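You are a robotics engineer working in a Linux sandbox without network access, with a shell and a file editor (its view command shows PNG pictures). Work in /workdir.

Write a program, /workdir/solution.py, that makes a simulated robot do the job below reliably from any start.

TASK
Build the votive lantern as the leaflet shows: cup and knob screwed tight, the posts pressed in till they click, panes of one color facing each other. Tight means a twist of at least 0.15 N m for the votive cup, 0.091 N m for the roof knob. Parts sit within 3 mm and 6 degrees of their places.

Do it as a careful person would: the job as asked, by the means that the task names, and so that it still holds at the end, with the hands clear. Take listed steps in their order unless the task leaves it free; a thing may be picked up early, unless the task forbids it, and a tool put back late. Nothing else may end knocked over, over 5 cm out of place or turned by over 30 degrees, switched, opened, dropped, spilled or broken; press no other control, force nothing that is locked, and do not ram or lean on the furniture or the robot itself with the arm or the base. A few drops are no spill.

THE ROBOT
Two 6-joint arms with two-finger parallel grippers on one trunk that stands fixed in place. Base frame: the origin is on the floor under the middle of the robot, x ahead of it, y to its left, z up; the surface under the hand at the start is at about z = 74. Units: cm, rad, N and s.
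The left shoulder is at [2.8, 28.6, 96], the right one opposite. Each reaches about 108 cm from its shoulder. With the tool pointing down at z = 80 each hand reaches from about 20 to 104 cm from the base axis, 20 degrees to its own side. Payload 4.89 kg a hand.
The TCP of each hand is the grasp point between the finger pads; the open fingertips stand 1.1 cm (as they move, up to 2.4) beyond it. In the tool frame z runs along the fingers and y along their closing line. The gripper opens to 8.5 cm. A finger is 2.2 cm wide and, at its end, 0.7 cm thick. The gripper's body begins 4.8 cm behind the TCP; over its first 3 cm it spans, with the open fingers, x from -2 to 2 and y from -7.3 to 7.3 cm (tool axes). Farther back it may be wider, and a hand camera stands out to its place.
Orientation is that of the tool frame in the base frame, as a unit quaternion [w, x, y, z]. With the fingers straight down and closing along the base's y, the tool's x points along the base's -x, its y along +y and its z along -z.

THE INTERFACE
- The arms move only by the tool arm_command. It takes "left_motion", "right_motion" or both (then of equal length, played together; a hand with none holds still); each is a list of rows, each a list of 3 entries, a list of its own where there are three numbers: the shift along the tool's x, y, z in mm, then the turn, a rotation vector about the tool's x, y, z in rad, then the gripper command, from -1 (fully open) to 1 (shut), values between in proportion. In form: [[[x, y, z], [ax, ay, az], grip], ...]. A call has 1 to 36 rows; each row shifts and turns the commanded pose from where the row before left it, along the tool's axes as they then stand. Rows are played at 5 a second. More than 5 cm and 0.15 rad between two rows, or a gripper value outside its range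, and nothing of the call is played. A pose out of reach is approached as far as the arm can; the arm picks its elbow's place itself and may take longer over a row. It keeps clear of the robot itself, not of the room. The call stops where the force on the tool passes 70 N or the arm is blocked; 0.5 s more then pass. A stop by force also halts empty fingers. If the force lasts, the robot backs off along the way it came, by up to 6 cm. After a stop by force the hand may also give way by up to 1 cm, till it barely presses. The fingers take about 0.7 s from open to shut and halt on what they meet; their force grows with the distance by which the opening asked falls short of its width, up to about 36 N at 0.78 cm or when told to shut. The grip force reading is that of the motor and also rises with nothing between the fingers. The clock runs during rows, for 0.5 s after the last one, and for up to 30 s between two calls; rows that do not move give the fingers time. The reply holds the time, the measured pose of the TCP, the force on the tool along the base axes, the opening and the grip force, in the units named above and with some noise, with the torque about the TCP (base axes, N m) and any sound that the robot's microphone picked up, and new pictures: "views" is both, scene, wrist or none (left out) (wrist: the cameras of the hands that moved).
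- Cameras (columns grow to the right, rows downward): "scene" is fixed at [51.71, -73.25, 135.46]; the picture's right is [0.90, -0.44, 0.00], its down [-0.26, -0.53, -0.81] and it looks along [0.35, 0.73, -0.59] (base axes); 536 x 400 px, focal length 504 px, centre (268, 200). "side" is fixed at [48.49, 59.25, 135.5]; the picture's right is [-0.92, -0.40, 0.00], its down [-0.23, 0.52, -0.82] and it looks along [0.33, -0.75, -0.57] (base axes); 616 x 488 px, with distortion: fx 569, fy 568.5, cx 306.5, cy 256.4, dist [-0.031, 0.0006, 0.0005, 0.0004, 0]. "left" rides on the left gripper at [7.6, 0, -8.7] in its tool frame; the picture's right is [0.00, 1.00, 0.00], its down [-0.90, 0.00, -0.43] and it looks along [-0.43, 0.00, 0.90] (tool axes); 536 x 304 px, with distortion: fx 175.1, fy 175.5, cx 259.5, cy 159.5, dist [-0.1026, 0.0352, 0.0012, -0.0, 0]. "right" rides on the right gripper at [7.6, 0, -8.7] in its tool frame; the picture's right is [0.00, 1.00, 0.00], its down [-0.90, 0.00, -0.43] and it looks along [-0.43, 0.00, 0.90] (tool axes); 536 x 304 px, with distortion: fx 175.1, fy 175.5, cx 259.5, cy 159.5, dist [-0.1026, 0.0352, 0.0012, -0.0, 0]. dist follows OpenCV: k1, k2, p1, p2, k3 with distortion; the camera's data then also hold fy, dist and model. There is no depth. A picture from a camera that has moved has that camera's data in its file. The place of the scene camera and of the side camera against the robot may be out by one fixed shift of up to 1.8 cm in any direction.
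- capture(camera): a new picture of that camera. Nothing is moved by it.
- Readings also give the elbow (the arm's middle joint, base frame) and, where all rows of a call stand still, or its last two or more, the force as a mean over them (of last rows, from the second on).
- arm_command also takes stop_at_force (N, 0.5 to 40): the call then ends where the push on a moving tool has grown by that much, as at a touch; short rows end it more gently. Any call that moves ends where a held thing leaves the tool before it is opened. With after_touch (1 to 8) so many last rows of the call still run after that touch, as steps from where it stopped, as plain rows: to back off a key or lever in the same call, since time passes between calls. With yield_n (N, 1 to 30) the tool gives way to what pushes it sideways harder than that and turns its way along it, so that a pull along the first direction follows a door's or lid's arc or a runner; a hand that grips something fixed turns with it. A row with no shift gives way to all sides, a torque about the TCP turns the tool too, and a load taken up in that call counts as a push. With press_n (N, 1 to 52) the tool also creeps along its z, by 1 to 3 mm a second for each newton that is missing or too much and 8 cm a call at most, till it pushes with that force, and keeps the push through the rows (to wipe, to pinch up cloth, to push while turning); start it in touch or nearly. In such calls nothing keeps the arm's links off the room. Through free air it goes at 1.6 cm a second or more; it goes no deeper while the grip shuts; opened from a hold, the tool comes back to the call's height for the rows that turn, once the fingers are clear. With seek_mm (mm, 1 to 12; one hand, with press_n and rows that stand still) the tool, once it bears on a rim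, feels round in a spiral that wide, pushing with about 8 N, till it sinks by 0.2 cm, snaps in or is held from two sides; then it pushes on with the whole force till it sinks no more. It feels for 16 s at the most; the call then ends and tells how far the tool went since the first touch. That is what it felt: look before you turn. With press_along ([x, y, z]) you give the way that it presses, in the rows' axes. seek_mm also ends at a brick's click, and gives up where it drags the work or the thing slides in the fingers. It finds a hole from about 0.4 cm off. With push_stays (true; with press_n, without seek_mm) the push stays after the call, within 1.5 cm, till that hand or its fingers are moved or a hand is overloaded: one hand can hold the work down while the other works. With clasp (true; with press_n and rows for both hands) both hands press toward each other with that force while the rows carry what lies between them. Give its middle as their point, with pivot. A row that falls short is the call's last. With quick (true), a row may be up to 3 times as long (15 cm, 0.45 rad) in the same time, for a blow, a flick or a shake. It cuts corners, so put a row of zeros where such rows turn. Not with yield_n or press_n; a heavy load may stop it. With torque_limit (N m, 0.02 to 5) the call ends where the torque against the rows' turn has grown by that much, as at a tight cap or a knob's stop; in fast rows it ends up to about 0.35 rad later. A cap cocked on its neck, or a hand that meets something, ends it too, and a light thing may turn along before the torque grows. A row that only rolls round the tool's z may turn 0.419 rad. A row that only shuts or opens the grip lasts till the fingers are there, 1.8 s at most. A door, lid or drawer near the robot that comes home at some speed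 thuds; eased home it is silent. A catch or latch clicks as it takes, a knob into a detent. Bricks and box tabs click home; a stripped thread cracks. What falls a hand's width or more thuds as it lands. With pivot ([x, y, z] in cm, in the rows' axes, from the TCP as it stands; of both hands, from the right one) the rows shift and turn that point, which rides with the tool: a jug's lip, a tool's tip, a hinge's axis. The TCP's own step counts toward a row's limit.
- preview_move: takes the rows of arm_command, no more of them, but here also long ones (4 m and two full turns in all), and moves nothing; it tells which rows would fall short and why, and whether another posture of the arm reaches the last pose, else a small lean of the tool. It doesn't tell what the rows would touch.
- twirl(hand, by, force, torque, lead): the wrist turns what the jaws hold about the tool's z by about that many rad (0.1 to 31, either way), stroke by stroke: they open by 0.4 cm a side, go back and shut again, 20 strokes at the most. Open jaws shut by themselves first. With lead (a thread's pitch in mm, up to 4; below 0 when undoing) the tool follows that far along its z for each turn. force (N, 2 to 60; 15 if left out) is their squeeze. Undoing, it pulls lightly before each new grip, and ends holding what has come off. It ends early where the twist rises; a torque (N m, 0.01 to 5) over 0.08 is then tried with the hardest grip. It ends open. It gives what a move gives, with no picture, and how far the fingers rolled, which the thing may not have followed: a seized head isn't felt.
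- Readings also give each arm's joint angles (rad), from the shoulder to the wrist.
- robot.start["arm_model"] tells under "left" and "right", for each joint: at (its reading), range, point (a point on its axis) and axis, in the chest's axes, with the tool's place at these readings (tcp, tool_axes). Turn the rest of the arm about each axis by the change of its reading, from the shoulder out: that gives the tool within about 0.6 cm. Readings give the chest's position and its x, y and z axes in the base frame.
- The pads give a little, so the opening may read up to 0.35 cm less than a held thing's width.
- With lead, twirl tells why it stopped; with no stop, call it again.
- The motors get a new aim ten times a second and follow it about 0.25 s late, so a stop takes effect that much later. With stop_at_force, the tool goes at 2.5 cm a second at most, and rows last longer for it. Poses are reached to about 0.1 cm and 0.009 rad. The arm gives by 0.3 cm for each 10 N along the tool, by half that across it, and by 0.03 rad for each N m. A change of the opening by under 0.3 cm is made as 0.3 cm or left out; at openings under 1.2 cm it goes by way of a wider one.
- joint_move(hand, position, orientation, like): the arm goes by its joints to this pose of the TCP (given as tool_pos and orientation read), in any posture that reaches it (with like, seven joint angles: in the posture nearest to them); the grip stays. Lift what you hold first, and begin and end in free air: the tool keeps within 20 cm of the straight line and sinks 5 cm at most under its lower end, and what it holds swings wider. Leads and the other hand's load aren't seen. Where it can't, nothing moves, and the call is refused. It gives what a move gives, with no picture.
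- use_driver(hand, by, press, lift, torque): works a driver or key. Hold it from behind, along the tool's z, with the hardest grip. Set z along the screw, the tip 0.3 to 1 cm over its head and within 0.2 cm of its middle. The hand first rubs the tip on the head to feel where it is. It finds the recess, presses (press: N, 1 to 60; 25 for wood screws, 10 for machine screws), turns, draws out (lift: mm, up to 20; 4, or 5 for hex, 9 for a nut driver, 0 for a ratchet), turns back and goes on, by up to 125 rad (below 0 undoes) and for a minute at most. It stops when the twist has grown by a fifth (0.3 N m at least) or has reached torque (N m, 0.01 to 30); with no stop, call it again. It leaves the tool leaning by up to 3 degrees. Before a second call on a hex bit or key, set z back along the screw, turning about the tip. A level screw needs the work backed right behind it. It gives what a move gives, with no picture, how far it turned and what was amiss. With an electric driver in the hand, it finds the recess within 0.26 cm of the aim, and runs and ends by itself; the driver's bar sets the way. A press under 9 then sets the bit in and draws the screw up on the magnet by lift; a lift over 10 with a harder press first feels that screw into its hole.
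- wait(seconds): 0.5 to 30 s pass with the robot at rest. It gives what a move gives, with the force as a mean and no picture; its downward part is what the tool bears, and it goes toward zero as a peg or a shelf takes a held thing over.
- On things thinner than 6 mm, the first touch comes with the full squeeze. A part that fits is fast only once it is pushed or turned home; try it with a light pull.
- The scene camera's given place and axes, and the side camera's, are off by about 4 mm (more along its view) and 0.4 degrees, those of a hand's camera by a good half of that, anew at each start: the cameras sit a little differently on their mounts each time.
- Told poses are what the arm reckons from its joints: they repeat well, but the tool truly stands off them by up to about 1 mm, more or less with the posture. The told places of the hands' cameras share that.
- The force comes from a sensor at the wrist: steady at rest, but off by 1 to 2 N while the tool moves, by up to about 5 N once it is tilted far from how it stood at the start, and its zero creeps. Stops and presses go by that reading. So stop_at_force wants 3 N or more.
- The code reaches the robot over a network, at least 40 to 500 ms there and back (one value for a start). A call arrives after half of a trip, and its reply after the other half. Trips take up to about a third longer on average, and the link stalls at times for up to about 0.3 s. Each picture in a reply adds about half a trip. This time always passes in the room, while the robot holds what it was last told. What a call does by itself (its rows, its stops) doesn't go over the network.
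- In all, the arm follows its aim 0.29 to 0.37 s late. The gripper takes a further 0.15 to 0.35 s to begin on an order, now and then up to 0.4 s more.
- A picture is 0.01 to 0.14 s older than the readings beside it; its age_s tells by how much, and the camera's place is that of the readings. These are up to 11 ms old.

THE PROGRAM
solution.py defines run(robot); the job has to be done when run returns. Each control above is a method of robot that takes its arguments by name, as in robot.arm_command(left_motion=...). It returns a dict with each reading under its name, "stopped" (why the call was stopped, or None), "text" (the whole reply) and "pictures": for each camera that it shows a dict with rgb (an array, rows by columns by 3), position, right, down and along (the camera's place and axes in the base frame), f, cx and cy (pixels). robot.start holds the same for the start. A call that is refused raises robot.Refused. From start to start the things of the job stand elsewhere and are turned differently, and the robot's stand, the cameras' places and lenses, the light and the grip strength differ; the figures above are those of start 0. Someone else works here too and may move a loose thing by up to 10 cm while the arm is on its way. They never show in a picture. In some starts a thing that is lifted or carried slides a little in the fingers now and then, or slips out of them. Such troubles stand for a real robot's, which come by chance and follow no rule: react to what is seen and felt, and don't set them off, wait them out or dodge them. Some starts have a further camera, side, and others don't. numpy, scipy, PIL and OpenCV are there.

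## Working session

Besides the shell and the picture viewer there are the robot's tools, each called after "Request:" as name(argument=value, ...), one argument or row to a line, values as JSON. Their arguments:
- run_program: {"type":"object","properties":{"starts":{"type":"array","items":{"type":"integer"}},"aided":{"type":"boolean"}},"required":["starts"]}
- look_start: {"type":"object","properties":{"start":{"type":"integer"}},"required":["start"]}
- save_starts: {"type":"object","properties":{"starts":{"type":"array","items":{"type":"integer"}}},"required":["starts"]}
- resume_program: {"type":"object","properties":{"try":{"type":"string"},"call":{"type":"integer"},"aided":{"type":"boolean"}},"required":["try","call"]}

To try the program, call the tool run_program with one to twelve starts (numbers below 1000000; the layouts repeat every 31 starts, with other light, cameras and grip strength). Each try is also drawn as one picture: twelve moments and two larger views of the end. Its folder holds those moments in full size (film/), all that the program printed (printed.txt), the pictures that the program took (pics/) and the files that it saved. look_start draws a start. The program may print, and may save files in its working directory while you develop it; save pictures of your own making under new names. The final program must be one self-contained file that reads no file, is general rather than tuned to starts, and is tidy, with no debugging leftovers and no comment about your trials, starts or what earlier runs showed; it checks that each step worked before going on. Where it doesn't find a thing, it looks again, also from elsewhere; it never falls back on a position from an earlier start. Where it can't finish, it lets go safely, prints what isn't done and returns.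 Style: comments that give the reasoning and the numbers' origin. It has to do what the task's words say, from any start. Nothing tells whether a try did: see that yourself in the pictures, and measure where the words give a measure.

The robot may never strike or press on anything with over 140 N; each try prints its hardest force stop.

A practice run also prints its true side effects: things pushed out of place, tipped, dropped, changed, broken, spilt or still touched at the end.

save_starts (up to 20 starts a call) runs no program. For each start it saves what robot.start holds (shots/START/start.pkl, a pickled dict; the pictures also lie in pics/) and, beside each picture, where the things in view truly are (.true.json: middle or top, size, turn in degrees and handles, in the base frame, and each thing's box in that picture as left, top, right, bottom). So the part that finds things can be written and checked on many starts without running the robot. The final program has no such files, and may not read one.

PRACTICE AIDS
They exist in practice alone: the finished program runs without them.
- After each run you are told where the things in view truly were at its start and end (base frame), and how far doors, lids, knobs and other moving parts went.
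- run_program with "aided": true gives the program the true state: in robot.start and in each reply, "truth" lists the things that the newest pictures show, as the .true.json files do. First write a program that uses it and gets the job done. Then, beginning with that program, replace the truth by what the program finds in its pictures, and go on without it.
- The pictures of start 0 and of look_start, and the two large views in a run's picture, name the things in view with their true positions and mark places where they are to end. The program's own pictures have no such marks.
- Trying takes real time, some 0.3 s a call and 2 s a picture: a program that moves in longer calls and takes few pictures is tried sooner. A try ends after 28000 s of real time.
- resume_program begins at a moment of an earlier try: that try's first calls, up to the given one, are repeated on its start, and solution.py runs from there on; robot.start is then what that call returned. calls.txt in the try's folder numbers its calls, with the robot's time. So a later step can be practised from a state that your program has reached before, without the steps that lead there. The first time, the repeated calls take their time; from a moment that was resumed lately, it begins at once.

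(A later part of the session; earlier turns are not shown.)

```bash
cd /workdir; cat dev/src/70_handle.py
```

```text
# ------------------------------------------------------ picking and placing

# A way to pinch a part: the point between the pads and the closing lines (both in the
# part's frame), how far under that point the fingertips reach, the width between the
# pads, the opening asked, how far short of its seat the part must be let go, and a cost.
Hold = collections.namedtuple("Hold", "centre closings sink width asked short cost",
                              defaults=(0, 0, 0))
# The first hold is the usual one; the others serve where a part is far off or has fallen.
# A pane that is held by its edges is let go early, since the fingers would meet the posts.
PANE_HOLDS = [Hold((x, 0, 8.5), ALONG_Y, 1.5, 0.3, cost=2 * abs(x)) for x in (0, -2, 2)] + [
    Hold((0, 0, z), ALONG_X, sink, 7.6, asked=7.3, short=11.8 - z, cost=14 - z - sink)
    for z in (8, 6.5, 5, 3, 1) for sink in (0.8, 0.3)]
HOLDS = {
    CUP: [Hold((0, 0, 2.4), ANY_WAY, 1.4, 4.5), Hold((0, 0, 2.4), ANY_WAY, 0.2, 4.5, cost=4)],
    CANDLE: [Hold((0, 0, 3.3), ANY_WAY, 1.1, 3.8, asked=3.45),   # wax gets half the squeeze
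             Hold((0, 0, 2.0), [UP, -UP], 0.5, 4.05, asked=3.7, cost=4)],
    POST: [Hold((0, 0, 8.5), SQUARELY, 1.4, 1.6)]
    + [Hold((0, 0, z), SQUARELY, 0.6, 1.6, cost=3 + abs(z - 8)) for z in (10, 8, 5.5, 3, 1)],
    ORANGE_PANE: PANE_HOLDS,
    GREEN_PANE: PANE_HOLDS,
    FRAME: [Hold(4.55 * way + 0.6 * UP, [way, -way], 0.4, 2.1) for way in SQUARELY],
    ROOF: [Hold((0, 0, 4.2), ANY_WAY, 0.75, 3.4)],
    KNOB: [Hold((0, 0, 1.4), ANY_WAY, 1.15, 2.55)]
    + [Hold(0.5 * way + UP, [across, -across], 0.3, 2.55, cost=4)
       for way, across in zip(ANY_WAY, np.roll(ANY_WAY, 6, axis=0))]
    + [Hold(0.5 * way + UP, [UP, -UP], 0.3, 2.05, cost=4) for way in SQUARELY]}
LEANS = (0, 0.15, -0.15, 0.3, -0.3, 0.45, -0.45, 0.6, -0.6, 0.75, -0.75, 0.9, -0.9)

# Shifts along the tool's x and y for the tries at a seat; sight is good to 1 or 2 mm.
ASIDES = ((0, 0), (0, 0), (0.18, 0), (-0.18, 0), (0, 0.14), (0, -0.14))


class Grasp(collections.namedtuple("Grasp", "arm hold in_hand hover seat")):
    """A plan for a move; hover is the height at which the fingers are clear of the part."""

    @property
    def short(self):
        """How far over its seat the part is let go; it has to be well inside by then."""
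        return self.hold.short if self.hold.short < self.seat.entry - 2.5 else 0


class Seat:
    """A place for a part: a pose on a carrier, or on the table if that is None.

    entry is the height over it of the face on which the part lands if it misses, and
    rest the height at which it lies before it is screwed or pressed home. rim tells
    that a part that is off the middle catches with its outer edge.
    """

    def __init__(self, shape, carrier, local, entry=1.0, rest=0.0, rim=False):
        self.shape, self.carrier, self.local = shape, carrier, local
        self.entry, self.rest, self.rim = entry, rest, rim
        self.over = entry + SLACK.get(shape, 0) + 1.5   # here even a part that slid hangs free
        self.tolerance = min(0.5, 0.6 * (entry - rest))

    @property
    def at(self):
        return self.carrier.at @ self.local if self.carrier else self.local

    def poses(self):
        """All the poses in which a part is at home there."""
        ways = WAYS[self.shape] or len(ANY_WAY)
        return [self.at @ pose(yaw=2 * math.pi * k / ways) for k in range(ways)]

    def nearest(self, part):
        """The pose at home that is most like the part's present one."""
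        yaw, ways = yaw_of(inverse(self.at) @ part.at), WAYS[self.shape]
        return self.at @ pose(yaw=yaw - wrap(yaw, 2 * math.pi / ways) if ways else yaw)

    def resting(self, part):
        """The part's pose when it has just been set down here."""
        return shifted(self.nearest(part), UP * self.rest)

    def holds(self, part):
        """Whether a part is believed to lie here, at any height between resting and home."""
        error = inverse(self.nearest(part)) @ part.at
        error[2, 3] -= np.clip(error[2, 3], 0, self.rest)
        return np.linalg.norm(error[:3, 3]) < 0.45 and np.linalg.norm(rotvec(error)) < 0.12

    def take(self, part):
        part.at = self.resting(part)
        part.ride_on(self.carrier)


class Handler(Workplace):
    """Moves one part at a time to its seat, and makes good what goes wrong on the way."""

    def __init__(self, robot):
        super().__init__(robot)
        self.failed = []   # grasps that went wrong with the present part; others are tried first

    # ---- choosing a grasp

    def choose_grasp(self, part, seat):
        """The hand and hold that reach both a part and a seat most easily, or None."""
        heights = carry(part.at, part.shape.corners)[:, 2]
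        options = []
        for arm, hold, lean in itertools.product(self.arms, HOLDS[part.shape], LEANS):
            point = carry(part.at, hold.centre)
            point[2] = max(point[2] - hold.sink, heights.min() + min(0.2, np.ptp(heights) / 8))
            hover = heights.max() - point[2] + 2.5
            for closing in hold.closings @ part.at[:3, :3].T:
                if abs(closing[2]) > 0.45:
                    continue
                tool = pinch(point, closing, lean, hold.width)
                lift = max(hover, 3.5 + SLACK.get(part.shape, 0))
                cost = strain(arm.side, [tool, shifted(tool, UP * lift)])
                if cost < math.inf:
                    cost += hold.cost + 0.3 * (arm is not self.busy) + 10 * abs(closing[2])
                    cost += 0.02 * max(-arm.side * point[1], 0)   # reaching across the other arm
                    in_hand = inverse(tool) @ part.at
                    cost += 2 * sum(old.arm is arm and np.allclose(old.in_hand, in_hand, atol=0.1)
                                    for old in self.failed)
                    options.append((cost, Grasp(arm, hold, in_hand, hover, seat), tool))
        spaces = {arm: self.space(arm, part) for arm in self.arms}
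        own = Space(1, [part], self.parking(self.arms[1]))
        best, least = None, math.inf
        for cost, grasp, tool in sorted(options, key=lambda option: option[0]):
            if cost > least - 0.3:
                break
            cost += self.pick_cost(spaces[grasp.arm], own, tool, grasp)
            if cost < least:
                cost += self.choose_home(spaces[grasp.arm], grasp, grasp.in_hand, tool)[0]
            if cost < least:
                best, least = grasp, cost
        return best

    @staticmethod
    def pick_cost(space, own, tool, grasp):
        """The cost of a tool pose at a part, by the room on the way down to it."""
        opening = min(grasp.hold.width + 2.0, WIDE_OPEN)
        way = [shifted(tool, UP * height) for height in np.linspace(0, grasp.hover, 4)]
        # The hand has to be free on the way, when shut, and wide open for the picture from above.
        gap = min([space.clearance(at, opening, floor=0.6) for at in way]
                  + [space.clearance(tool, max(grasp.hold.width - 1, 0), floor=1.5)]
                  + [space.clearance(shifted(way[-1], UP * k), WIDE_OPEN) - 0.5 for k in (0, 4, 8)])
        if gap < -0.1 or min(own.gap(hand_shape(opening), at) for at in way) < 0.1:
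            return math.inf
        return 2 * max(1.2 - gap, 0) + 15 * (gap < 0.25)   # brushing past is the last resort

    @staticmethod
    def choose_home(space, grasp, in_hand, start):
        """The cheapest of a seat's poses for a part held in this way, as (cost, pose)."""
        options = []
        for home in grasp.seat.poses():
            goal = home @ inverse(in_hand)
            ends = [shifted(goal, UP * height) for height in (grasp.short, grasp.seat.over)]
            cost = strain(space.side, ends)
            options.append((cost + 0.1 * np.linalg.norm(rotvec(inverse(start) @ goal)), goal, home))
        best, opening = (math.inf, None), min(grasp.hold.width + 1.2, WIDE_OPEN)
        for cost, goal, home in sorted(options, key=lambda option: option[0]):
            if cost >= best[0]:
                break
            # The fingers need room to open there.
            gap = min(space.clearance(shifted(goal, UP * ((grasp.short or grasp.seat.rest) + k)),
                                      opening, floor=0.3) for k in (0, 1.5, 3))
            cost += math.inf if gap < 0.08 else 2 * max(0.8 - gap, 0)
            if cost < best[0]:
                best = (cost, home)
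        return best

    def spare_seat(self, part):
        """A free place near the robot, where a part that lies awkwardly is easy to take again."""
        points = self.space(self.arms[0], part).points[:, :2]
        spots = np.array(list(itertools.product(range(56, 72, 3), range(-39, 40, 3))), float)
        merit = (np.minimum(cdist(spots, points).min(axis=1), 14)
                 - 0.05 * np.linalg.norm(spots - part.middle()[:2], axis=1))
        stands = part.shape in WIDE_PARTS or (part.shape not in SLACK and lean_of(part.at) < 0.5)
        spot = np.r_[spots[merit.argmax()], 0]
        stance = tipped(part.shape, 0 if stands else QUARTER, math.pi, spot)
        # The fingertips may well reach the top before the part does.
        return Seat(part.shape, None, stance, entry=2.0, rest=1.0)

    # ---- picking

    def shove(self, part):
        """Moves a part that no hand can take 6 cm toward the open, with shut fingers.

        They come down behind it if there is room, or else on top of it.
        """
        skin = carry(part.at, part.shape.skin)
        top = skin[skin[:, 2] > skin[:, 2].max() - 1]
        spaces = {arm: self.space(arm, part) for arm in self.arms}

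        def room(way):
            """The gaps on the way; the middle of the top, which both hands reach, is preferred."""
            ahead = [shifted(part.at, k * way) for k in (1, 2, 4, 6)]
            return (sum(spaces[self.arms[0]].gap(part.shape, at) for at in ahead)
                    - 0.1 * np.linalg.norm(ahead[-1][:2, 3] - [70, 0]))

        for way, share, lean, arm, closing in itertools.product(
                sorted(ANY_WAY, key=room)[:-7:-1], (1, 0.6, 0), LEANS, self.arms, ANY_WAY[::3]):
            back = share * (((top.mean(axis=0) - top) @ way).max() + 1.4)
            point = top.mean(axis=0) - back * way
            point[2] = max(top[:, 2].max() - 0.3 - 1.2 * share, TABLE + 0.1)
            start, stroke = pinch(point, closing, lean, 0), (back + 6) * way
            stops = [shifted(start, by) for by in (UP * 4, 0, stroke / 2, stroke)]
            if (strain(arm.side, stops) < math.inf
                    and min(spaces[arm].clearance(at, 0.0, floor=1) for at in stops) > 0.2):
                arm.fingers(0)
                self.travel(arm, stops[0])
                arm.feel(start)
                # The last millimetre of give makes the pads drag what they stand on.
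                arm.feel(shifted(arm.aim, stroke - UP * 0.1), force=8)
                arm.rise(6)
                return self.find_again(part, [shifted(part.at, 6 * way)])

    def approach(self, part, seat):
        """Brings a hand over a part and makes sure of its place; gives the grasp."""
        confirmed = False   # glare can hide a part that other pictures have just shown there
        for _ in range(6):
            grasp = self.choose_grasp(part, seat) or self.choose_grasp(part, self.spare_seat(part))
            if grasp is None:
                stuck = part.at
                self.find_again(part, [stuck])
                if apart(stuck, part.at) < 0.5:
                    self.shove(part)
                raise Trouble(f"no hand could take the {part.name} as it lay")
            planned, whole = part.at, part.carrier or part
            grasp.arm.fingers(WIDE_OPEN)
            hover = shifted(planned @ inverse(grasp.in_hand), UP * grasp.hover)
            view = self.view_from(grasp.arm, hover)
            if not (self.refit(whole, view) or confirmed):
                self.find_again(whole)
            elif not (self.refit(part, view, play=0.15) or confirmed):
                self.find_again(part, [part.at])
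            elif apart(planned, part.at) < 1.0:
                return grasp
            confirmed = apart(planned, part.at) < 0.5
        raise Trouble(f"the {part.name} could not be made out from close by")

    def pick(self, part, grasp):
        """Takes a part in the fingers and lifts it clear."""
        arm, hold = grasp.arm, grasp.hold
        tool = part.at @ inverse(grasp.in_hand)
        arm.fingers(min(hold.width + 2.0, WIDE_OPEN))
        arm.go(shifted(tool, UP * grasp.hover))
        flat = carry(part.at, part.shape.corners)[:, 2].max() < TABLE + 0.6
        touched = arm.feel(shifted(tool, -UP * 0.8 * flat), force=5)
        if touched and apart(arm.tool, tool) > 0.6:
            raise Trouble(f"the fingers met something over the {part.name}")
        if touched:
            # The tips grow longer as they shut, and are to end just at the top.
            arm.go(shifted(arm.aim, UP * 0.5 * (fingertip(hold.width) - fingertip(arm.opening))))
        arm.fingers(hold.asked)
        if not hold.asked + 0.12 < arm.read("opening") or abs(arm.opening - hold.width) > 0.45:
            raise Trouble(f"the fingers closed to {arm.opening} cm on the {part.name}")
        arm.held, arm.in_hand = part, grasp.in_hand
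        part.ride_on(None)
        arm.rise(3.5 + SLACK.get(part.shape, 0))

    # ---- placing

    def measure_held(self, arm, view, loose):
        """Corrects the pose of the held part, which can slide down between the pads.

        The camera sees a long part nearly end on, so its slide is left to touch, and a
        small shift of the others is put down to the picture's errors. With loose, a
        slide to the side and a swing are allowed for as well, and any shift counts.
        """
        part, before = arm.held, arm.held.at
        if part.shape in SLACK and not loose:
            return
        closing = arm.tool[:3, 1]
        level = unit(np.cross(closing, UP))
        play = (0.3 if loose else 0.05, 0.04, 0.15 if part.shape in SLACK else 1.0,
                0.004, 0.03 if loose else 0.004,
                0.05 if part.shape is ROOF else 0.004)   # its round boss can turn between the pads
        share, tried = fit_closely(part, view, self.known, play, 1.5,
                                   axes=np.array([level, closing, np.cross(level, closing)]).T)
        if share > 0.3 and tried >= 10 and (loose or apart(before, part.at) > 0.35):
            arm.in_hand = inverse(arm.tool) @ part.at
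        part.at = arm.tool @ arm.in_hand

    def line_up(self, grasp, loose):
        """Brings the held part over its seat by sight; gives the tool's pose at the seat."""
        arm, part, seat = grasp.arm, grasp.arm.held, grasp.seat
        stand = self.base if seat.carrier is self.roof else seat.carrier
        wide = part.shape in WIDE_PARTS
        for attempt in range(6):
            _, home = self.choose_home(self.space(arm), grasp, arm.in_hand, arm.aim)
            if home is None:
                raise Trouble(f"the {part.name} can't be brought to its place as it is held")
            hover = shifted(home @ inverse(arm.in_hand), UP * seat.over)
            if stand and wide and attempt == 0:
                self.sight_past(arm, hover)
                continue
            view = self.view_from(arm, hover)
            self.measure_held(arm, view, loose or wide)
            if stand and not wide and not self.refit(stand, view):
                self.find_again(stand)
                continue
            if seat.carrier is self.roof:
                self.refit(self.roof, view, play=0.15)
            goal = seat.nearest(part) @ inverse(arm.in_hand)
            error = inverse(arm.tool) @ shifted(goal, UP * seat.over)
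            if np.linalg.norm(error[:3, 3]) < 0.3 and np.linalg.norm(rotvec(error)) < 0.025:
                return goal
        raise Trouble(f"the {part.name} could not be lined up with its place")

    def sight_past(self, arm, hover):
        """A wide part hides the lantern under it, so that is looked at from beside."""
        for aside in ([-9, 0, 0], [0, 13, 0], [0, -13, 0]):
            at = shifted(hover, (hover[:3, :3] @ aside) * [1, 1, 0] + UP * 2)
            if (strain(arm.side, [at]) < math.inf
                    and self.space(arm).clearance(at, arm.opening, self.loads(arm)) > 1):
                view = self.view_from(arm, at)
                self.measure_held(arm, view, True)
                if self.refit(self.base, view) > 40:
                    return
        self.find_again(self.base)

    def lower(self, grasp, goal):
        """Lowers the held part by touch; gives how high over its seat it came to rest.

        Where it catches, it gives way to the push from the side, and moves off
        the rim that it bears on, which the torque at the wrist locates.
        """
        arm, part, seat, short = grasp.arm, grasp.arm.held, grasp.seat, grasp.short
        arm.go(shifted(goal, UP * seat.over))
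        zero = arm.wrench()
        for _ in range(7):
            arm.feel(shifted(goal, UP * (short or -0.8)), force=7)
            height = arm.tool[2, 3] - goal[2, 3] - (short or seat.rest)
            if height < seat.tolerance:
                break
            arm.play([shifted(arm.aim, -UP * 0.3)])
            force, torque = arm.wrench() - zero
            torque = 100 * torque - np.cross((part.at - arm.tool)[:3, 3], force)
            contact = np.cross(UP, torque) / max(force[2], 4)
            aside = np.clip(0.03 * force, -0.12, 0.12) * [1, 1, 0]
            if seat.rim and np.linalg.norm(contact) > 0.8:
                aside -= 0.06 * unit(contact)
            goal = shifted(goal, aside)
            arm.go(shifted(goal, UP * (arm.tool[2, 3] - goal[2, 3] + 0.3)))
            if np.linalg.norm(aside) < 0.03 and force[2] > 3:
                break
        return height

    def entered(self, grasp, height):
        """Whether a part that came to rest at a height over its seat is in it.

        A long part may have slid down in the fingers. Where it stands on the face round
        its seat, that gives its length under them, and a picture the place of its foot.
        """
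        arm, part, seat = grasp.arm, grasp.arm.held, grasp.seat
        if height < seat.tolerance or part.shape not in SLACK:
            return height < seat.tolerance
        slide = height + (grasp.short or seat.rest) - seat.entry
        if part.shape is POST and seat.carrier:
            # A socket is too shallow to tell a slide from a miss, so the face beside it is felt.
            first = arm.tool
            beside = shifted(first, 0.6 * unit((seat.carrier.at - seat.at)[:3, 3] * [1, 1, 0]))
            arm.rise(seat.entry + 0.5)
            arm.go(shifted(beside, UP * (seat.entry + 0.5)))
            arm.feel(shifted(beside, -UP * seat.entry), force=7)
            slide += arm.tool[2, 3] - first[2, 3]
        elif slide < -0.35:
            return height < SLACK[part.shape]
        arm.in_hand = inverse(arm.tool) @ shifted(part.at, -UP * slide)
        self.measure_held(arm, arm.look(self.known), True)
        return False

    def push(self, arm, force):
        """Presses down in small steps till a click or a force, then eases off."""
        clicks, start = arm.clicks, arm.aim
        for _ in range(12):
            # The arm gives about 5 mm for 10 N, so a step adds some 6 N.
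            arm.play([shifted(arm.aim, -UP * 0.3)] * 2)
            if arm.clicks > clicks or arm.read("contact_force")[2] > force:
                break
        arm.play(line(arm.aim, shifted(start, UP * (arm.tool[2, 3] - start[2, 3] + 0.1)), 0.5))

    def place(self, grasp):
        """Brings the held part into the grasp's seat and lets go."""
        arm, part, seat = grasp.arm, grasp.arm.held, grasp.seat
        for attempt, aside in enumerate(ASIDES):
            goal = self.line_up(grasp, loose=attempt > 0)
            goal = shifted(goal, (goal[:3, :3] @ [*aside, 0]) * [1, 1, 0])
            height = self.lower(grasp, goal)
            if self.entered(grasp, height):
                break
            print(f"The {part.name} stopped {height:.1f} cm over its seat; trying again.")
            arm.rise(goal[2, 3] + seat.over - arm.aim[2, 3])
        else:
            raise Trouble(f"the {part.name} does not go into its place")
        if part.shape is POST and seat.carrier is self.base:
            self.push(arm, 20)
        arm.held = None
        arm.fingers(min(grasp.hold.width + 1.2, WIDE_OPEN))
        seat.take(part)
        arm.rise(grasp.hover + 1)

    # ---- the whole move

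    def persist(self, tries, failure, attempt, *arguments):
        """Repeats an attempt till it tells of success; after a mishap the hand draws back."""
        for _ in range(tries):
            try:
                if attempt(*arguments):
                    return
            except Trouble as trouble:
                print(f"Trouble: {trouble}.")
                self.busy.fingers(min(self.busy.opening + 1.2, WIDE_OPEN))
                self.busy.rise(min(5, 112 - self.busy.aim[2, 3]))
        raise Trouble(failure)

    def install(self, part, seat):
        self.failed = []
        self.persist(8, f"the {part.name} could not be put in its place", self.transfer, part, seat)

    def transfer(self, part, seat):
        """Moves a part toward its seat and sees where it ends; tells whether it is there."""
        grasp = self.approach(part, seat)
        arm = grasp.arm
        origin = Seat(part.shape, part.carrier, entry=1.7 if part.carrier else 1.0,
                      local=inverse(part.carrier.at) @ part.at if part.carrier else part.at)
        try:
            self.pick(part, grasp)
            self.place(grasp)
            arm.fingers(WIDE_OPEN)
            lost = grasp.seat is not seat or self.seen(part, arm.look(self.known)) is False
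        except Trouble as trouble:
            print(f"Trouble: {trouble}.")
            self.failed.append(grasp)
            self.let_go(grasp._replace(seat=origin), part)
            lost = True
        if lost:
            self.find_again(part, [origin.resting(part), seat.resting(part)])
        for place in (origin, seat):
            if place.carrier and place.holds(part):
                place.take(part)
        return seat.holds(part)

    def let_go(self, grasp, part):
        """Frees the hand after a mishap; a part that it still holds goes to the grasp's seat."""
        arm = grasp.arm
        try:
            if arm.held:
                arm.rise(2)
                self.place(grasp)
                return
        except Trouble:
            if arm.held:
                arm.held = None
                arm.feel(shifted(arm.aim, -UP * 25))
        arm.fingers(min(grasp.hold.width + 1.2, WIDE_OPEN))
        arm.rise(grasp.hover + 1)
        if not part.carrier:
            # Till it is seen, it is taken to have come straight down.
            lowest = carry(part.at, part.shape.corners)[:, 2].min()
            part.at = shifted(part.at, UP * (TABLE - lowest))
```

```bash
cd /workdir; cat dev/src/80_job.py; cat dev/rec.py
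```

```text
# ----------------------------------------------------------------- the job

class Job(Handler):
    """The leaflet's steps. Heights of seats are over the foot of what carries them."""

    def reach_lantern(self, point, width, closings, leans):
        """The arm and pose that pinch a point on the lantern most easily."""
        options = []
        for arm, closing, lean in itertools.product(self.arms, closings, leans):
            tool = pinch(point, closing, lean, width)
            cost = strain(arm.side, [tool, shifted(tool, UP * 5)]) + 0.3 * (arm is not self.busy)
            options.append((cost, arm, tool))
        spaces = {arm: self.space(arm) for arm in self.arms}
        opening = round(width + 1.2, 1)
        for cost, arm, tool in sorted(options, key=lambda option: option[0]):
            if cost < math.inf and spaces[arm].clearance(shifted(tool, UP * 3), opening) > 0.2:
                return arm, tool
        raise Trouble("no hand reaches the lantern from above")

    def over_lantern(self, part, point, width, closings, leans):
        """Brings a hand over a point of a seated part by sight; gives it and the pose there."""
        for _ in range(4):
            arm, tool = self.reach_lantern(carry(part.at, point), width,
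                                           closings @ part.at[:3, :3].T, leans)
            before = part.at
            arm.fingers(WIDE_OPEN)
            view = self.view_from(arm, shifted(tool, UP * 5))
            if not self.refit(self.base, view):
                self.find_again(self.base)
            elif apart(before, part.at) < 1:
                if part.carrier is self.roof:
                    self.refit(self.roof, view, play=0.15)
                return arm, shifted(tool, carry(part.at, point) - carry(before, point))
        raise Trouble("the lantern could not be made out from close by")

    def press_post(self, post):
        """Presses a post on its shoulders; tells whether it clicked."""
        arm, tool = self.over_lantern(post, UP * SHOULDER, 0.9, SQUARELY, LEANS)
        clicks = arm.clicks
        arm.fingers(0.9)   # either side of the pin
        arm.go(shifted(tool, UP * 3))
        if arm.feel(shifted(tool, -UP * 0.6)):
            self.push(arm, 52)
        arm.fingers(2.0)   # the push can fold the tips in against the pin
        arm.rise(4)
        return arm.clicks > clicks

    def screw(self, part, seat, turns, torque):
        """Turns a part that lies on its thread; tells whether it came tight after about its turns.

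        One that binds early is cocked, and is turned back. One that runs on has missed the
        thread. Neither is lifted while it is on its seat, since the thread may have caught.
        """
        hold = HOLDS[part.shape][0]
        arm, tool = self.over_lantern(part, hold.centre - UP * hold.sink, hold.width, ANY_WAY, [0])
        arm.fingers(hold.width + 1.6)
        arm.go(shifted(tool, UP * 3))
        arm.feel(tool)
        start, turned, tight = arm.aim, 0, False

        def unwind():
            """Turns the open hand back, at the height that the thread has brought the part to."""
            sunk = np.clip(0.1 * turned, 0, seat.rest)
            arm.follow(self.space(arm).join([arm.aim, shifted(start, -UP * sunk)]))

        for _ in range(8):
            turned += arm.twirl(15)
            unwind()
            if arm.met_twist and turned < turns / 2:
                break
            tight = arm.met_twist and self.tighten(arm, part, torque)
            if tight or turned > turns + 3:
                break
        if not tight:
            print(f"The {part.name} is not tight after {turned:.1f} turns.")
            if arm.met_twist and turned < turns / 2:
                arm.twirl(-2 * math.pi * (turned + 0.5))
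        arm.fingers(WIDE_OPEN)
        arm.rise(5)
        if tight:
            part.at = seat.nearest(part)
        else:
            self.find_again(part, [seat.resting(part), seat.nearest(part)])
            if not seat.holds(part):
                self.install(part, seat)
            seat.take(part)
        return tight

    @staticmethod
    def tighten(arm, part, torque):
        """Turns on in small steps; tells whether the wrist read a third more than the torque."""
        zero, opening = arm.wrench(), arm.opening
        arm.fingers(0)
        # A push of some 8 N keeps the loose base from turning along.
        arm.play([shifted(arm.aim, -UP * 0.4)])
        for _ in range(30):
            twist = (arm.wrench() - zero)[1, 2]
            if twist > 1.33 * torque:
                print(f"The {part.name} is tight: {twist:.2f} N m.")
                break
            arm.play([arm.aim @ pose(yaw=0.05)])
        arm.play([shifted(arm.aim, UP * 0.4)])
        arm.fingers(opening)
        return twist > 1.33 * torque

    def fasten(self, part, seat, turns, torque):
        self.install(part, seat)
        failure = f"the {part.name} did not come tight"
        self.persist(4, failure, self.screw, part, seat, turns, torque)

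    # ---- the steps

    def fit_cup(self):
        seat = Seat(CUP, self.base, pose(UP * 3.0), rest=0.3)
        self.fasten(self.cup, seat, turns=2.8, torque=0.15)

    def fit_candle(self):
        self.install(self.candle, Seat(CANDLE, self.base, pose(UP * 4.6), entry=1.8, rim=True))

    def fit_posts(self):
        """The far sockets come first, so that no post stands in the way of the next."""
        seats = [Seat(POST, self.base, pose([x, y, 1.8]), entry=1.2, rest=0.13) for x, y in CORNERS]
        for post, seat in zip(sorted(self.posts, key=lambda post: post.at[0, 3]),
                              sorted(seats, key=lambda seat: -seat.at[0, 3])):
            clicks = sum(arm.clicks for arm in self.arms)
            self.install(post, seat)
            if sum(arm.clicks for arm in self.arms) == clicks:
                # The grip slips at about 24 N, which is too little for a stiff socket.
                self.persist(3, "a post did not click", self.press_post, post)
            post.at = seat.nearest(post)

    def fit_panes(self, shape, sides):
        panes = [pane for pane in self.panes if pane.shape is shape]
        for pane, side in zip(sorted(panes, key=lambda pane: pane.at[0, 3]), sides):
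            place = pose(yaw=side * QUARTER) @ pose([0, PITCH, 3.0])
            self.install(pane, Seat(shape, self.base, place, entry=9.7, rim=True))

    def fit_frame(self):
        self.install(self.frame, Seat(FRAME, self.base, pose(UP * 12.7)))

    def fit_roof(self):
        self.install(self.roof, Seat(ROOF, self.base, pose(UP * 13.2), entry=0.7, rim=True))

    def fit_knob(self):
        seat = Seat(KNOB, self.roof, pose(UP * 4.8), rest=0.5)
        self.fasten(self.knob, seat, turns=5.8, torque=0.091)

    def steps(self):
        return [("finding the parts", self.survey),
                ("the cup", self.fit_cup),
                ("the candle", self.fit_candle),
                ("the posts", self.fit_posts),
                ("the orange panes", lambda: self.fit_panes(ORANGE_PANE, (0, 2))),
                ("the green panes", lambda: self.fit_panes(GREEN_PANE, (1, 3))),
                ("the frame", self.fit_frame),
                ("the roof", self.fit_roof),
                ("the knob", self.fit_knob)]


def run(robot):
    job = Job(robot)
    left = job.steps()
    try:
        while left:
            left[0][1]()
            left.pop(0)
        print("The lantern is built.")
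    except Trouble as trouble:
        print(f"Stopped: {trouble}. Not done: {', '.join(name for name, _ in left)}.")
    try:
        if job.busy:
            job.park(job.busy)
    except Trouble as trouble:
        print(f"A hand is not parked: {trouble}.")


# ======================= development recorder (not part of the solution) =======================
import pickle as _pk, time as _tm, traceback as _tb, builtins as _bi
_EV=[]; _TR={}; _LOGF=open('trace.txt','w'); _N=[0]; _T=[0]
def _log(*a): _LOGF.write(f'[{_N[0]:3d} {_T[0]:5.0f}] '+' '.join(str(x) for x in a)+'\n'); _LOGF.flush()
def print(*a): _log('PRINT',*a); (_bi.print(f'[{_N[0]}]',*a) if str(a[0]).startswith(('Stopped','The lantern','CRASH','PLAN','A hand')) else None)
np.set_printoptions(precision=2,suppress=True,linewidth=200)
_NAME={'base':'lantern base','candle':'votive candle','orange pane':'orange glass pane','green pane':'green glass pane','frame':'lantern top frame','roof':'lantern roof','cup':'votive cup','post':'lantern post','knob':'roof knob','post holder':'lantern post holder','pane rack':'glass pane holder','leaflet':'lantern leaflet'}
_LAST=[[]]
class _Rob:
    def __init__(s,r): s._r=r; s.start=r.start; s.Refused=r.Refused
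    def __getattr__(s,k):
        f=getattr(s._r,k)
        def g(**kw):
            r=f(**kw); _N[0]+=1; _T[0]=r.get('t',_T[0])
            if r.get('pictures'): _LAST[0]=r.get('truth',[])
            h=kw.get('hand') or ('left' if 'left_motion' in kw else 'right')
            ex=[l for l in r['text'].split('\n') if l and not l.startswith(('t:','left_','right_','chest','left joints','right joints','picture'))]
            if r['stopped'] and "row's line" in r['stopped']: ex=['touch']+[l for l in ex if "row's line" not in l]
            if k!='capture' and (ex and not r.get('pictures') or r['stopped'] or k!='arm_command' or np.abs(r[h+'_contact_force']).max()>4): _log('   ',k[:5],h[0],r[h+'_tool_pos'],'F',r[h+'_contact_force'],'T',r[h+'_ft_torque'],'op',r[h+'_opening'],str(ex)[:330])
            return r
        return g
def _err(t):
    c=[x for x in _LAST[0] if x['name']==_NAME.get(t.name)]
    if not c: return 'no truth'
    m=t.middle(); x=min(c,key=lambda x:np.linalg.norm(np.array(x['centre'])-m)); w=WAYS.get(t.shape,1)
    return f"err {m-x['centre']} yaw {math.degrees(wrap(yaw_of(t.at)-math.radians(x['yaw']),2*math.pi/max(w,2))) if w else 0:.1f} tilt {math.degrees(lean_of(t.at)):.1f}/{x['tilt']}"
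_fit=fit; _LF=[None]
def fit(*a,**k):
    r=_fit(*a,**k); _LF[0]=f'q {r[0]:.2f}/{r[1]}'; return r
def _wrap(cls,name,after=None,before=None):
    f=getattr(cls,name)
    def g(s,*a,**k):
        b=before(s,*a,**k) if before else None
        r=f(s,*a,**k)
        if after: after(s,r,b,*a,**k)
        return r
    setattr(cls,name,g)
def _looked(s,v,b,things):
    _EV.append(dict(n=_N[0],arm=s.name,picture=dict(s.reply['pictures'][s.name]),tool=s.tool,opening=s.opening,mount=s.camera.mount.copy(),truth=_LAST[0],held=s.held and s.held.name,things=[(t.name,t.at.copy()) for t in things]))
    for x in _LAST[0]:
        k=x['name']; c=np.array(x['centre']); old=_TR.setdefault(k,[])
        if not any(np.linalg.norm(c-o)<0.6 for o in old):
            if len(old)>=(4 if k=='lantern post' else 2 if 'glass pane' in k and 'holder' not in k else 1) and not (s.held and _NAME[s.held.name]==k): _log('  TRUTH new place',k,x['centre'],x['yaw'],x['tilt'])
            old.append(c)
_wrap(Arm,'look',_looked)
_wrap(Workplace,'refit',lambda s,r,b,t,*a,**k:_log('  refit',t.name,_LF[0],'moved',(t.at-b)[:2,3],_err(t)),lambda s,t,*a,**k:t.at.copy())
_wrap(Workplace,'find',lambda s,r,b,t,*a,**k:_log('  find',t.name,r,t.middle(),_err(t) if len(s.known)>15 else ''))
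def _mh(s,r,b,arm,*a,**k):
    if not arm.held: return
    d=inverse(b)@arm.in_hand; _log('  held',arm.held.name,_LF[0],'shift',arm.in_hand[:3,3]-b[:3,3],'rot',np.degrees(b[:3,:3]@rotvec(d)),_err(arm.held))
_wrap(Handler,'measure_held',_mh,lambda s,arm,*a,**k:arm.in_hand.copy())
_wrap(Workplace,'calibrate',lambda s,r,b,arm:_log('CAL',arm.name,_LF[0],arm.camera.mount[:3,3],np.degrees(rotvec(arm.camera.mount)),_err(s.base)))
def _cg(s,g,b,part,*a,**k):
    if g is None: return _log('GRASP none',part.name,f'cpu {_tm.process_time()-b:.1f}')
    t=part.at@inverse(g.in_hand); sp,ro,_=posture(g.arm.side,t)
    _log('GRASP',part.name,g.arm.name,part.middle(),f'w {g.hold.width} z {g.hold.centre[2]} {"spare " if g.seat.carrier is None else ""}lean {math.pi-lean_of(t):.2f} spare {sp:.1f} roll {ro:.1f} cpu {_tm.process_time()-b:.1f}')
_wrap(Handler,'choose_grasp',_cg,lambda *a,**k:_tm.process_time())
_wrap(Workplace,'find_fallen',lambda s,r,b,t,*a,**k:_log('  fallen',t.name,r,t.middle(),'axis',t.at[:3,2],_err(t),f'cpu {_tm.process_time()-b:.1f}'),lambda *a,**k:_tm.process_time())
_wrap(Sweep,'tumbled',lambda s,r,b,sh,*a,**k:_log('  tumbled',[(round(float(q),2),carry(at,sh.middle),at[:3,2]) for q,at in r]))
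def _sn(s,r,b,t,v):
    o=np.concatenate([outline(p,v,s.known,0.3)[2] for p in t.group()])
    if t is not s.base: _log('  seen',t.name,r,f'{np.mean(~np.isnan(o)) if len(o) else 0:.2f}/{len(o)}',_err(t))
_wrap(Workplace,'seen',_sn)
_wrap(Handler,'shove',None,lambda s,part:_log('SHOVE',part.name))
_DROPS={}; _MOVES={}; _BIND=[]; _LAY=[]; _RNG=[None]
def _plan(robot):
    if 'DROPS' not in globals(): return
    import zlib
    g=_RNG[0]=np.random.default_rng(zlib.crc32(str(robot.start['left_tool_pos']+robot.start['right_tool_pos']).encode())+DROPS.get('seed',0))
    for k,p in DROPS.items():
        if k in('seed','early','any','only','fresh') or g.random()>p: continue
        if k.startswith('move '): _MOVES[k[5:]]=int(g.integers(*{'base':(0,14),'post holder':(0,4),'pane rack':(0,4)}.get(k[5:],(0,1))))
        elif k.startswith('lay '): _LAY.append(k[4:])
        elif k.startswith('bind '): _BIND.append(k[5:])
        else: _DROPS[k]=[g.uniform(1.5,8) if g.random()<DROPS.get('early',0.5) else g.uniform(8,40),int(g.integers(0,{'post':4,'orange pane':2,'green pane':2}.get(k,1)))]
    print('PLAN',{k:(round(v[0],2),v[1]) for k,v in _DROPS.items()},_MOVES,_BIND,_LAY)
_follow=Arm.follow; _PICKS=collections.Counter()
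def _fl(s,poses):
    if s.held and s.held.name in _DROPS and _PICKS[s.held.name]>_DROPS[s.held.name][1]:
        d=_DROPS[s.held.name]; run=np.cumsum([apart(a,b) for a,b in zip([s.aim]+poses,poses)])
        if run[-1]>d[0]:
            del _DROPS[s.held.name]; part=s.held; k=int(np.searchsorted(run,d[0])); _follow(s,poses[:k]) if k>0 else None
            s.held=None; a=s.asked; s.asked=min(s.opening+0.9,8.5); s.play(poses[k:k+2]); s.play([s.aim]*2); s.fingers(a)
            print('INJECTED DROP',part.name,part.middle()); s.held=part; s.play([s.aim])
        d[0]-=run[-1]
    _follow(s,poses)
Arm.follow=_fl
def _fake(t):
    if t is not None and t.name in _MOVES:
        _MOVES[t.name]-=1
        if _MOVES[t.name]<0:
            del _MOVES[t.name]; g=_RNG[0]; a=g.uniform(0,6.28); d=g.uniform(3,9)*np.array([math.cos(a),math.sin(a),0])
            t.move(shifted(t.at@pose(yaw=g.uniform(-.3,.3)),d)); print('INJECTED MOVE',t.name,d)
_wrap(Handler,'pick',None,lambda s,part,g:_PICKS.update([part.name]))
_wrap(Handler,'approach',None,lambda s,part,seat:_fake(part.carrier or part))
_wrap(Handler,'place',None,lambda s,g:_fake(g.seat.carrier))
def _lay(s,part,seat):
    if part.name in _LAY:
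        _LAY.remove(part.name); keep=part.at; part.at=part.at@pose(axes=turn([1,0,0])); sp=s.spare_seat(part); part.at=keep
        g=_RNG[0]; m=carry(sp.local,part.shape.middle); sp.local=pose(m+[g.uniform(0,5),0,0],yaw=g.uniform(-3,3) if DROPS.get('any') else 0)@pose(-m)@sp.local
        s.failed=[]; print('INJECTED LAY',part.name); s.transfer(part,sp); s.find_again(part); print('LAID',part.name,_err(part))
_wrap(Handler,'install',None,_lay)
_tw=Arm.twirl
def _tw2(s,angle):
    n='cup' if s.opening>5 else 'knob'
    if n in _BIND and angle>0:
        _BIND.remove(n); r=_tw(s,7.0); s.met_twist=True; print('INJECTED BIND',n); return r
    return _tw(s,angle)
Arm.twirl=_tw2
def _all(j): return [j.base,j.holder,j.rack,*j.posts,*j.panes,j.cup,j.candle,j.frame,j.roof,j.knob,j.leaflet]
_steps=Job.steps
def _st(j):
    L=_steps(j); first=0
    if 'STATE' in globals():
        import base64; d=_pk.loads(base64.b64decode(STATE)); T=_all(j); first=d['k']; _N[0]=d['n']
        for t,(at,c) in zip(T,d['things']): t.at=at; t.ride_on(None if c is None else T[c])
        j.known=[T[i] for i in d['known']]; j.busy=None if d['busy'] is None else j.arms[d['busy']]
        for a,v in zip(j.arms,d['arms']): a.aim,a.asked,a.clicks,a.camera.mount,a.camera.wood=v
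        if globals().get('DROPS',{}).get('fresh'):
            j.busy=None
            for a in j.arms: a.aim=a.tool; a.asked=8.5
    def w(k,f):
        def g():
            T=_all(j); _log('STEP',k,L[k][0])
            _pk.dump(dict(k=k,n=_N[0],things=[(t.at,T.index(t.carrier) if t.carrier else None) for t in T],known=[T.index(t) for t in j.known],busy=j.arms.index(j.busy) if j.busy else None,arms=[(a.aim,a.asked,a.clicks,a.camera.mount,a.camera.wood) for a in j.arms]),open(f'state{k}.pkl','wb')); f()
        return g
    return [(n,w(k,f)) for k,(n,f) in enumerate(L)][first:first+globals().get('DROPS',{}).get('only',99)]
Job.steps=_st
_run=run
def run(robot):
    try: _plan(robot); _run(_Rob(robot))
    except Exception: print('CRASH',_tb.format_exc()[-700:])
    finally:
        _log('cpu',_tm.process_time())
        for e in _EV: e['picture']['rgb']=cv2.imencode('.png',e['picture']['rgb'])[1]
        _pk.dump(_EV,open('looks.pkl','wb'))
```

Request:
run_program(
  starts=[100,101,102,103],
  aided=false,
)

```text
start 100: the program ran to its end; ended at 1045 s after 324 calls; force stops 0; side effects: none; picture: runs/028_start100/film.png
truly, at the start (base frame, cm): lantern base middle [65.1, 0.9, 76.0], turned -53.0 degrees; votive candle middle [63.8, -18.5, 76.1], turned 118.0 degrees; orange glass pane middle [75.9, -29.5, 79.3], turned -103.0 degrees; green glass pane middle [80.2, -30.4, 79.3], turned -103.0 degrees; orange glass pane middle [84.5, -31.4, 79.3], turned -103.0 degrees; green glass pane middle [88.7, -32.4, 79.3], turned -103.0 degrees; lantern top frame middle [90.6, 2.7, 74.6], turned -59.0 degrees; lantern roof middle [87.5, -14.9, 76.8], turned -17.0 degrees; votive cup middle [72.5, 26.2, 75.7], turned 56.0 degrees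; lantern post middle [79.1, 15.4, 80.5], turned 3.0 degrees; lantern post middle [84.1, 15.7, 80.5], turned 3.0 degrees; lantern post middle [89.1, 16.0, 80.5], turned 3.0 degrees; lantern post middle [94.1, 16.4, 80.5], turned 3.0 degrees; roof knob middle [78.6, 0.0, 75.0], turned -84.0 degrees; glass pane holder middle [82.3, -30.9, 75.1], turned -103.0 degrees
truly, at the end (base frame, cm): lantern base middle [65.1, 0.9, 76.0], turned -52.0 degrees; votive candle middle [65.1, 0.8, 80.8], turned 126.0 degrees; orange glass pane middle [62.5, 4.2, 81.7], turned -142.0 degrees; green glass pane middle [61.7, -1.8, 81.7], turned -52.0 degrees; orange glass pane middle [67.8, -2.5, 81.7], turned -142.0 degrees; green glass pane middle [68.5, 3.5, 81.7], turned -52.0 degrees; lantern top frame middle [65.2, 0.8, 87.3], turned -52.0 degrees; lantern roof middle [65.2, 0.8, 90.1], turned -53.0 degrees; votive cup middle [65.1, 0.9, 78.7], turned 57.0 degrees; lantern post middle [71.1, 0.1, 81.8], turned 38.0 degrees; lantern post middle [65.9, 6.9, 81.8], turned 38.0 degrees; lantern post middle [64.3, -5.2, 81.8], turned 38.0 degrees; lantern post middle [59.1, 1.6, 81.8], turned 38.0 degrees; roof knob middle [65.2, 0.8, 93.0], turned -84.0 degrees
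The cup is tight: 0.22 N m.
Looking for the candle.
The knob is tight: 0.15 N m.
The lantern is built.

start 101: the program ran to its end; ended at 1058 s after 348 calls; force stops 0; side effects: none; picture: runs/028_start101/film.png
truly, at the start (base frame, cm): lantern base middle [66.7, 10.6, 76.0], turned -112.0 degrees; votive candle middle [83.0, -4.2, 76.1], turned 2.0 degrees; orange glass pane middle [81.0, -19.5, 79.3], turned -82.0 degrees; green glass pane middle [85.3, -18.9, 79.3], turned -82.0 degrees; orange glass pane middle [89.7, -18.2, 79.3], turned -82.0 degrees; green glass pane middle [94.0, -17.6, 79.3], turned -82.0 degrees; lantern top frame middle [91.9, 15.3, 74.6], turned -110.0 degrees; lantern roof middle [97.9, -1.5, 76.8], turned -83.0 degrees; votive cup middle [87.5, 37.9, 75.7], turned -97.0 degrees; lantern post middle [79.4, 27.8, 80.5], turned 3.0 degrees; lantern post middle [84.4, 28.1, 80.5], turned 3.0 degrees; lantern post middle [89.4, 28.3, 80.5], turned 3.0 degrees; lantern post middle [94.4, 28.6, 80.5], turned 3.0 degrees; roof knob middle [102.4, 32.5, 75.0], turned 95.0 degrees; glass pane holder middle [87.5, -18.6, 75.1], turned -82.0 degrees
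truly, at the end (base frame, cm): lantern base middle [66.6, 10.6, 76.0], turned -112.0 degrees; votive candle middle [66.6, 10.6, 80.8], turned -5.0 degrees; orange glass pane middle [62.6, 12.2, 81.7], turned -112.0 degrees; green glass pane middle [65.0, 6.6, 81.7], turned -22.0 degrees; orange glass pane middle [70.7, 9.0, 81.7], turned -111.0 degrees; green glass pane middle [68.2, 14.6, 81.7], turned -22.0 degrees; lantern top frame middle [66.6, 10.5, 87.3], turned -112.0 degrees; lantern roof middle [66.6, 10.5, 90.1], turned -111.0 degrees; votive cup middle [66.6, 10.6, 78.7], turned -92.0 degrees; lantern post middle [72.2, 13.0, 81.8], turned -22.0 degrees; lantern post middle [69.0, 5.0, 81.8], turned -22.0 degrees; lantern post middle [64.2, 16.2, 81.8], turned -22.0 degrees; lantern post middle [61.1, 8.2, 81.8], turned -22.0 degrees; roof knob middle [66.6, 10.5, 93.0], turned 95.0 degrees
The cup is tight: 0.20 N m.
The knob is tight: 0.16 N m.
The lantern is built.

start 102: the program ran to its end; ended at 967 s after 366 calls; force stops 0; side effects: none; picture: runs/028_start102/film.png
truly, at the start (base frame, cm): lantern base middle [63.9, -23.1, 76.0], turned 90.0 degrees; votive candle middle [71.2, -7.1, 76.1], turned 138.0 degrees; orange glass pane middle [84.0, -28.4, 79.3], turned -102.0 degrees; green glass pane middle [88.3, -29.3, 79.3], turned -102.0 degrees; orange glass pane middle [92.6, -30.2, 79.3], turned -102.0 degrees; green glass pane middle [96.9, -31.1, 79.3], turned -102.0 degrees; lantern top frame middle [88.0, -10.0, 74.6], turned -59.0 degrees; lantern roof middle [66.6, 4.7, 76.8], turned 176.0 degrees; votive cup middle [65.7, 16.3, 75.7], turned 20.0 degrees; lantern post middle [78.1, 13.4,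 80.5], turned 0.0 degrees; lantern post middle [83.1, 13.4, 80.5], turned 0.0 degrees; lantern post middle [88.1, 13.4, 80.5], turned 0.0 degrees; lantern post middle [93.1, 13.4, 80.5], turned 0.0 degrees; roof knob middle [83.7, 23.1, 75.0], turned -133.0 degrees; lantern post holder middle [85.6, 13.4, 75.2], turned 0.0 degrees; glass pane holder middle [90.4, -29.7, 75.1], turned -102.0 degrees
truly, at the end (base frame, cm): lantern base middle [64.0, -22.9, 76.0], turned 91.0 degrees; votive candle middle [63.9, -22.9, 80.8], turned 139.0 degrees; orange glass pane middle [63.9, -18.6, 81.7], turned -179.0 degrees; green glass pane middle [59.7, -22.9, 81.7], turned -89.0 degrees; orange glass pane middle [64.0, -27.2, 81.7], turned -179.0 degrees; green glass pane middle [68.3, -22.8, 81.7], turned -89.0 degrees; lantern top frame middle [64.0, -22.8, 87.3], turned -89.0 degrees; lantern roof middle [64.0, -22.8, 90.1], turned 180.0 degrees; votive cup middle [64.0, -22.9, 78.7], turned 33.0 degrees; lantern post middle [68.3, -27.1, 81.8], turned 1.0 degrees; lantern post middle [68.3, -18.5, 81.8], turned 1.0 degrees; lantern post middle [59.7, -27.2, 81.8], turned 0.0 degrees; lantern post middle [59.7, -18.6, 81.8], turned 0.0 degrees; roof knob middle [64.0, -22.8, 93.0], turned -127.0 degrees
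The cup is tight: 0.20 N m.
The knob is tight: 0.14 N m.
The lantern is built.

start 103: the program ran to its end; ended at 981 s after 347 calls; force stops 0; side effects: none; picture: runs/028_start103/film.png
truly, at the start (base frame, cm): lantern base middle [81.6, -3.4, 76.0], turned -91.0 degrees; votive candle middle [80.0, 12.2, 76.1], turned 145.0 degrees; orange glass pane middle [69.7, -22.6, 79.3], turned -89.0 degrees; green glass pane middle [74.1, -22.5, 79.3], turned -89.0 degrees; orange glass pane middle [78.5, -22.4, 79.3], turned -89.0 degrees; green glass pane middle [82.9, -22.3, 79.3], turned -89.0 degrees; lantern top frame middle [97.4, 5.3, 74.6], turned -95.0 degrees; lantern roof middle [96.2, -9.5, 76.8], turned -100.0 degrees; votive cup middle [69.1, -10.5, 75.7], turned 169.0 degrees; lantern post middle [79.7, 19.9, 80.5], turned 2.0 degrees; lantern post middle [84.7, 20.1, 80.5], turned 2.0 degrees; lantern post middle [89.7, 20.3, 80.5], turned 2.0 degrees; lantern post middle [94.7, 20.5, 80.5], turned 2.0 degrees; roof knob middle [69.8, 10.0, 75.0], turned 105.0 degrees; lantern post holder middle [87.2, 20.2, 75.2], turned 2.0 degrees; glass pane holder middle [76.3, -22.5, 75.1], turned -89.0 degrees
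truly, at the end (base frame, cm): lantern base middle [81.6, -3.3, 76.0], turned -91.0 degrees; votive candle middle [81.6, -3.3, 80.8], turned 143.0 degrees; orange glass pane middle [81.7, 1.0, 81.7], turned 179.0 degrees; green glass pane middle [77.3, -3.2, 81.7], turned -91.0 degrees; orange glass pane middle [81.5, -7.6, 81.7], turned -1.0 degrees; green glass pane middle [85.9, -3.3, 81.7], turned -91.0 degrees; lantern top frame middle [81.6, -3.3, 87.3], turned -91.0 degrees; lantern roof middle [81.6, -3.3, 90.1], turned -90.0 degrees; votive cup middle [81.6, -3.3, 78.7], turned 179.0 degrees; lantern post middle [86.0, 0.9, 81.8], turned -1.0 degrees; lantern post middle [85.9, -7.7, 81.8], turned -1.0 degrees; lantern post middle [77.4, 1.1, 81.8], turned -1.0 degrees; lantern post middle [77.3, -7.5, 81.8], turned -1.0 degrees; roof knob middle [81.6, -3.3, 93.0], turned 108.0 degrees
The cup is tight: 0.20 N m.
Trouble: the orange pane slipped out of the right hand.
Looking for the orange pane.
The knob is tight: 0.14 N m.
The lantern is built.
```

```bash
cd /workdir; cmp solution.py tmp/final_v25.py && echo same; ls runs/028_start100; cat runs/028_start103/printed.txt
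```

```text
same
calls.txt
film
film.png
pics
printed.txt
solution.py
The cup is tight: 0.20 N m.
Trouble: the orange pane slipped out of the right hand.
Looking for the orange pane.
The knob is tight: 0.14 N m.
The lantern is built.
```

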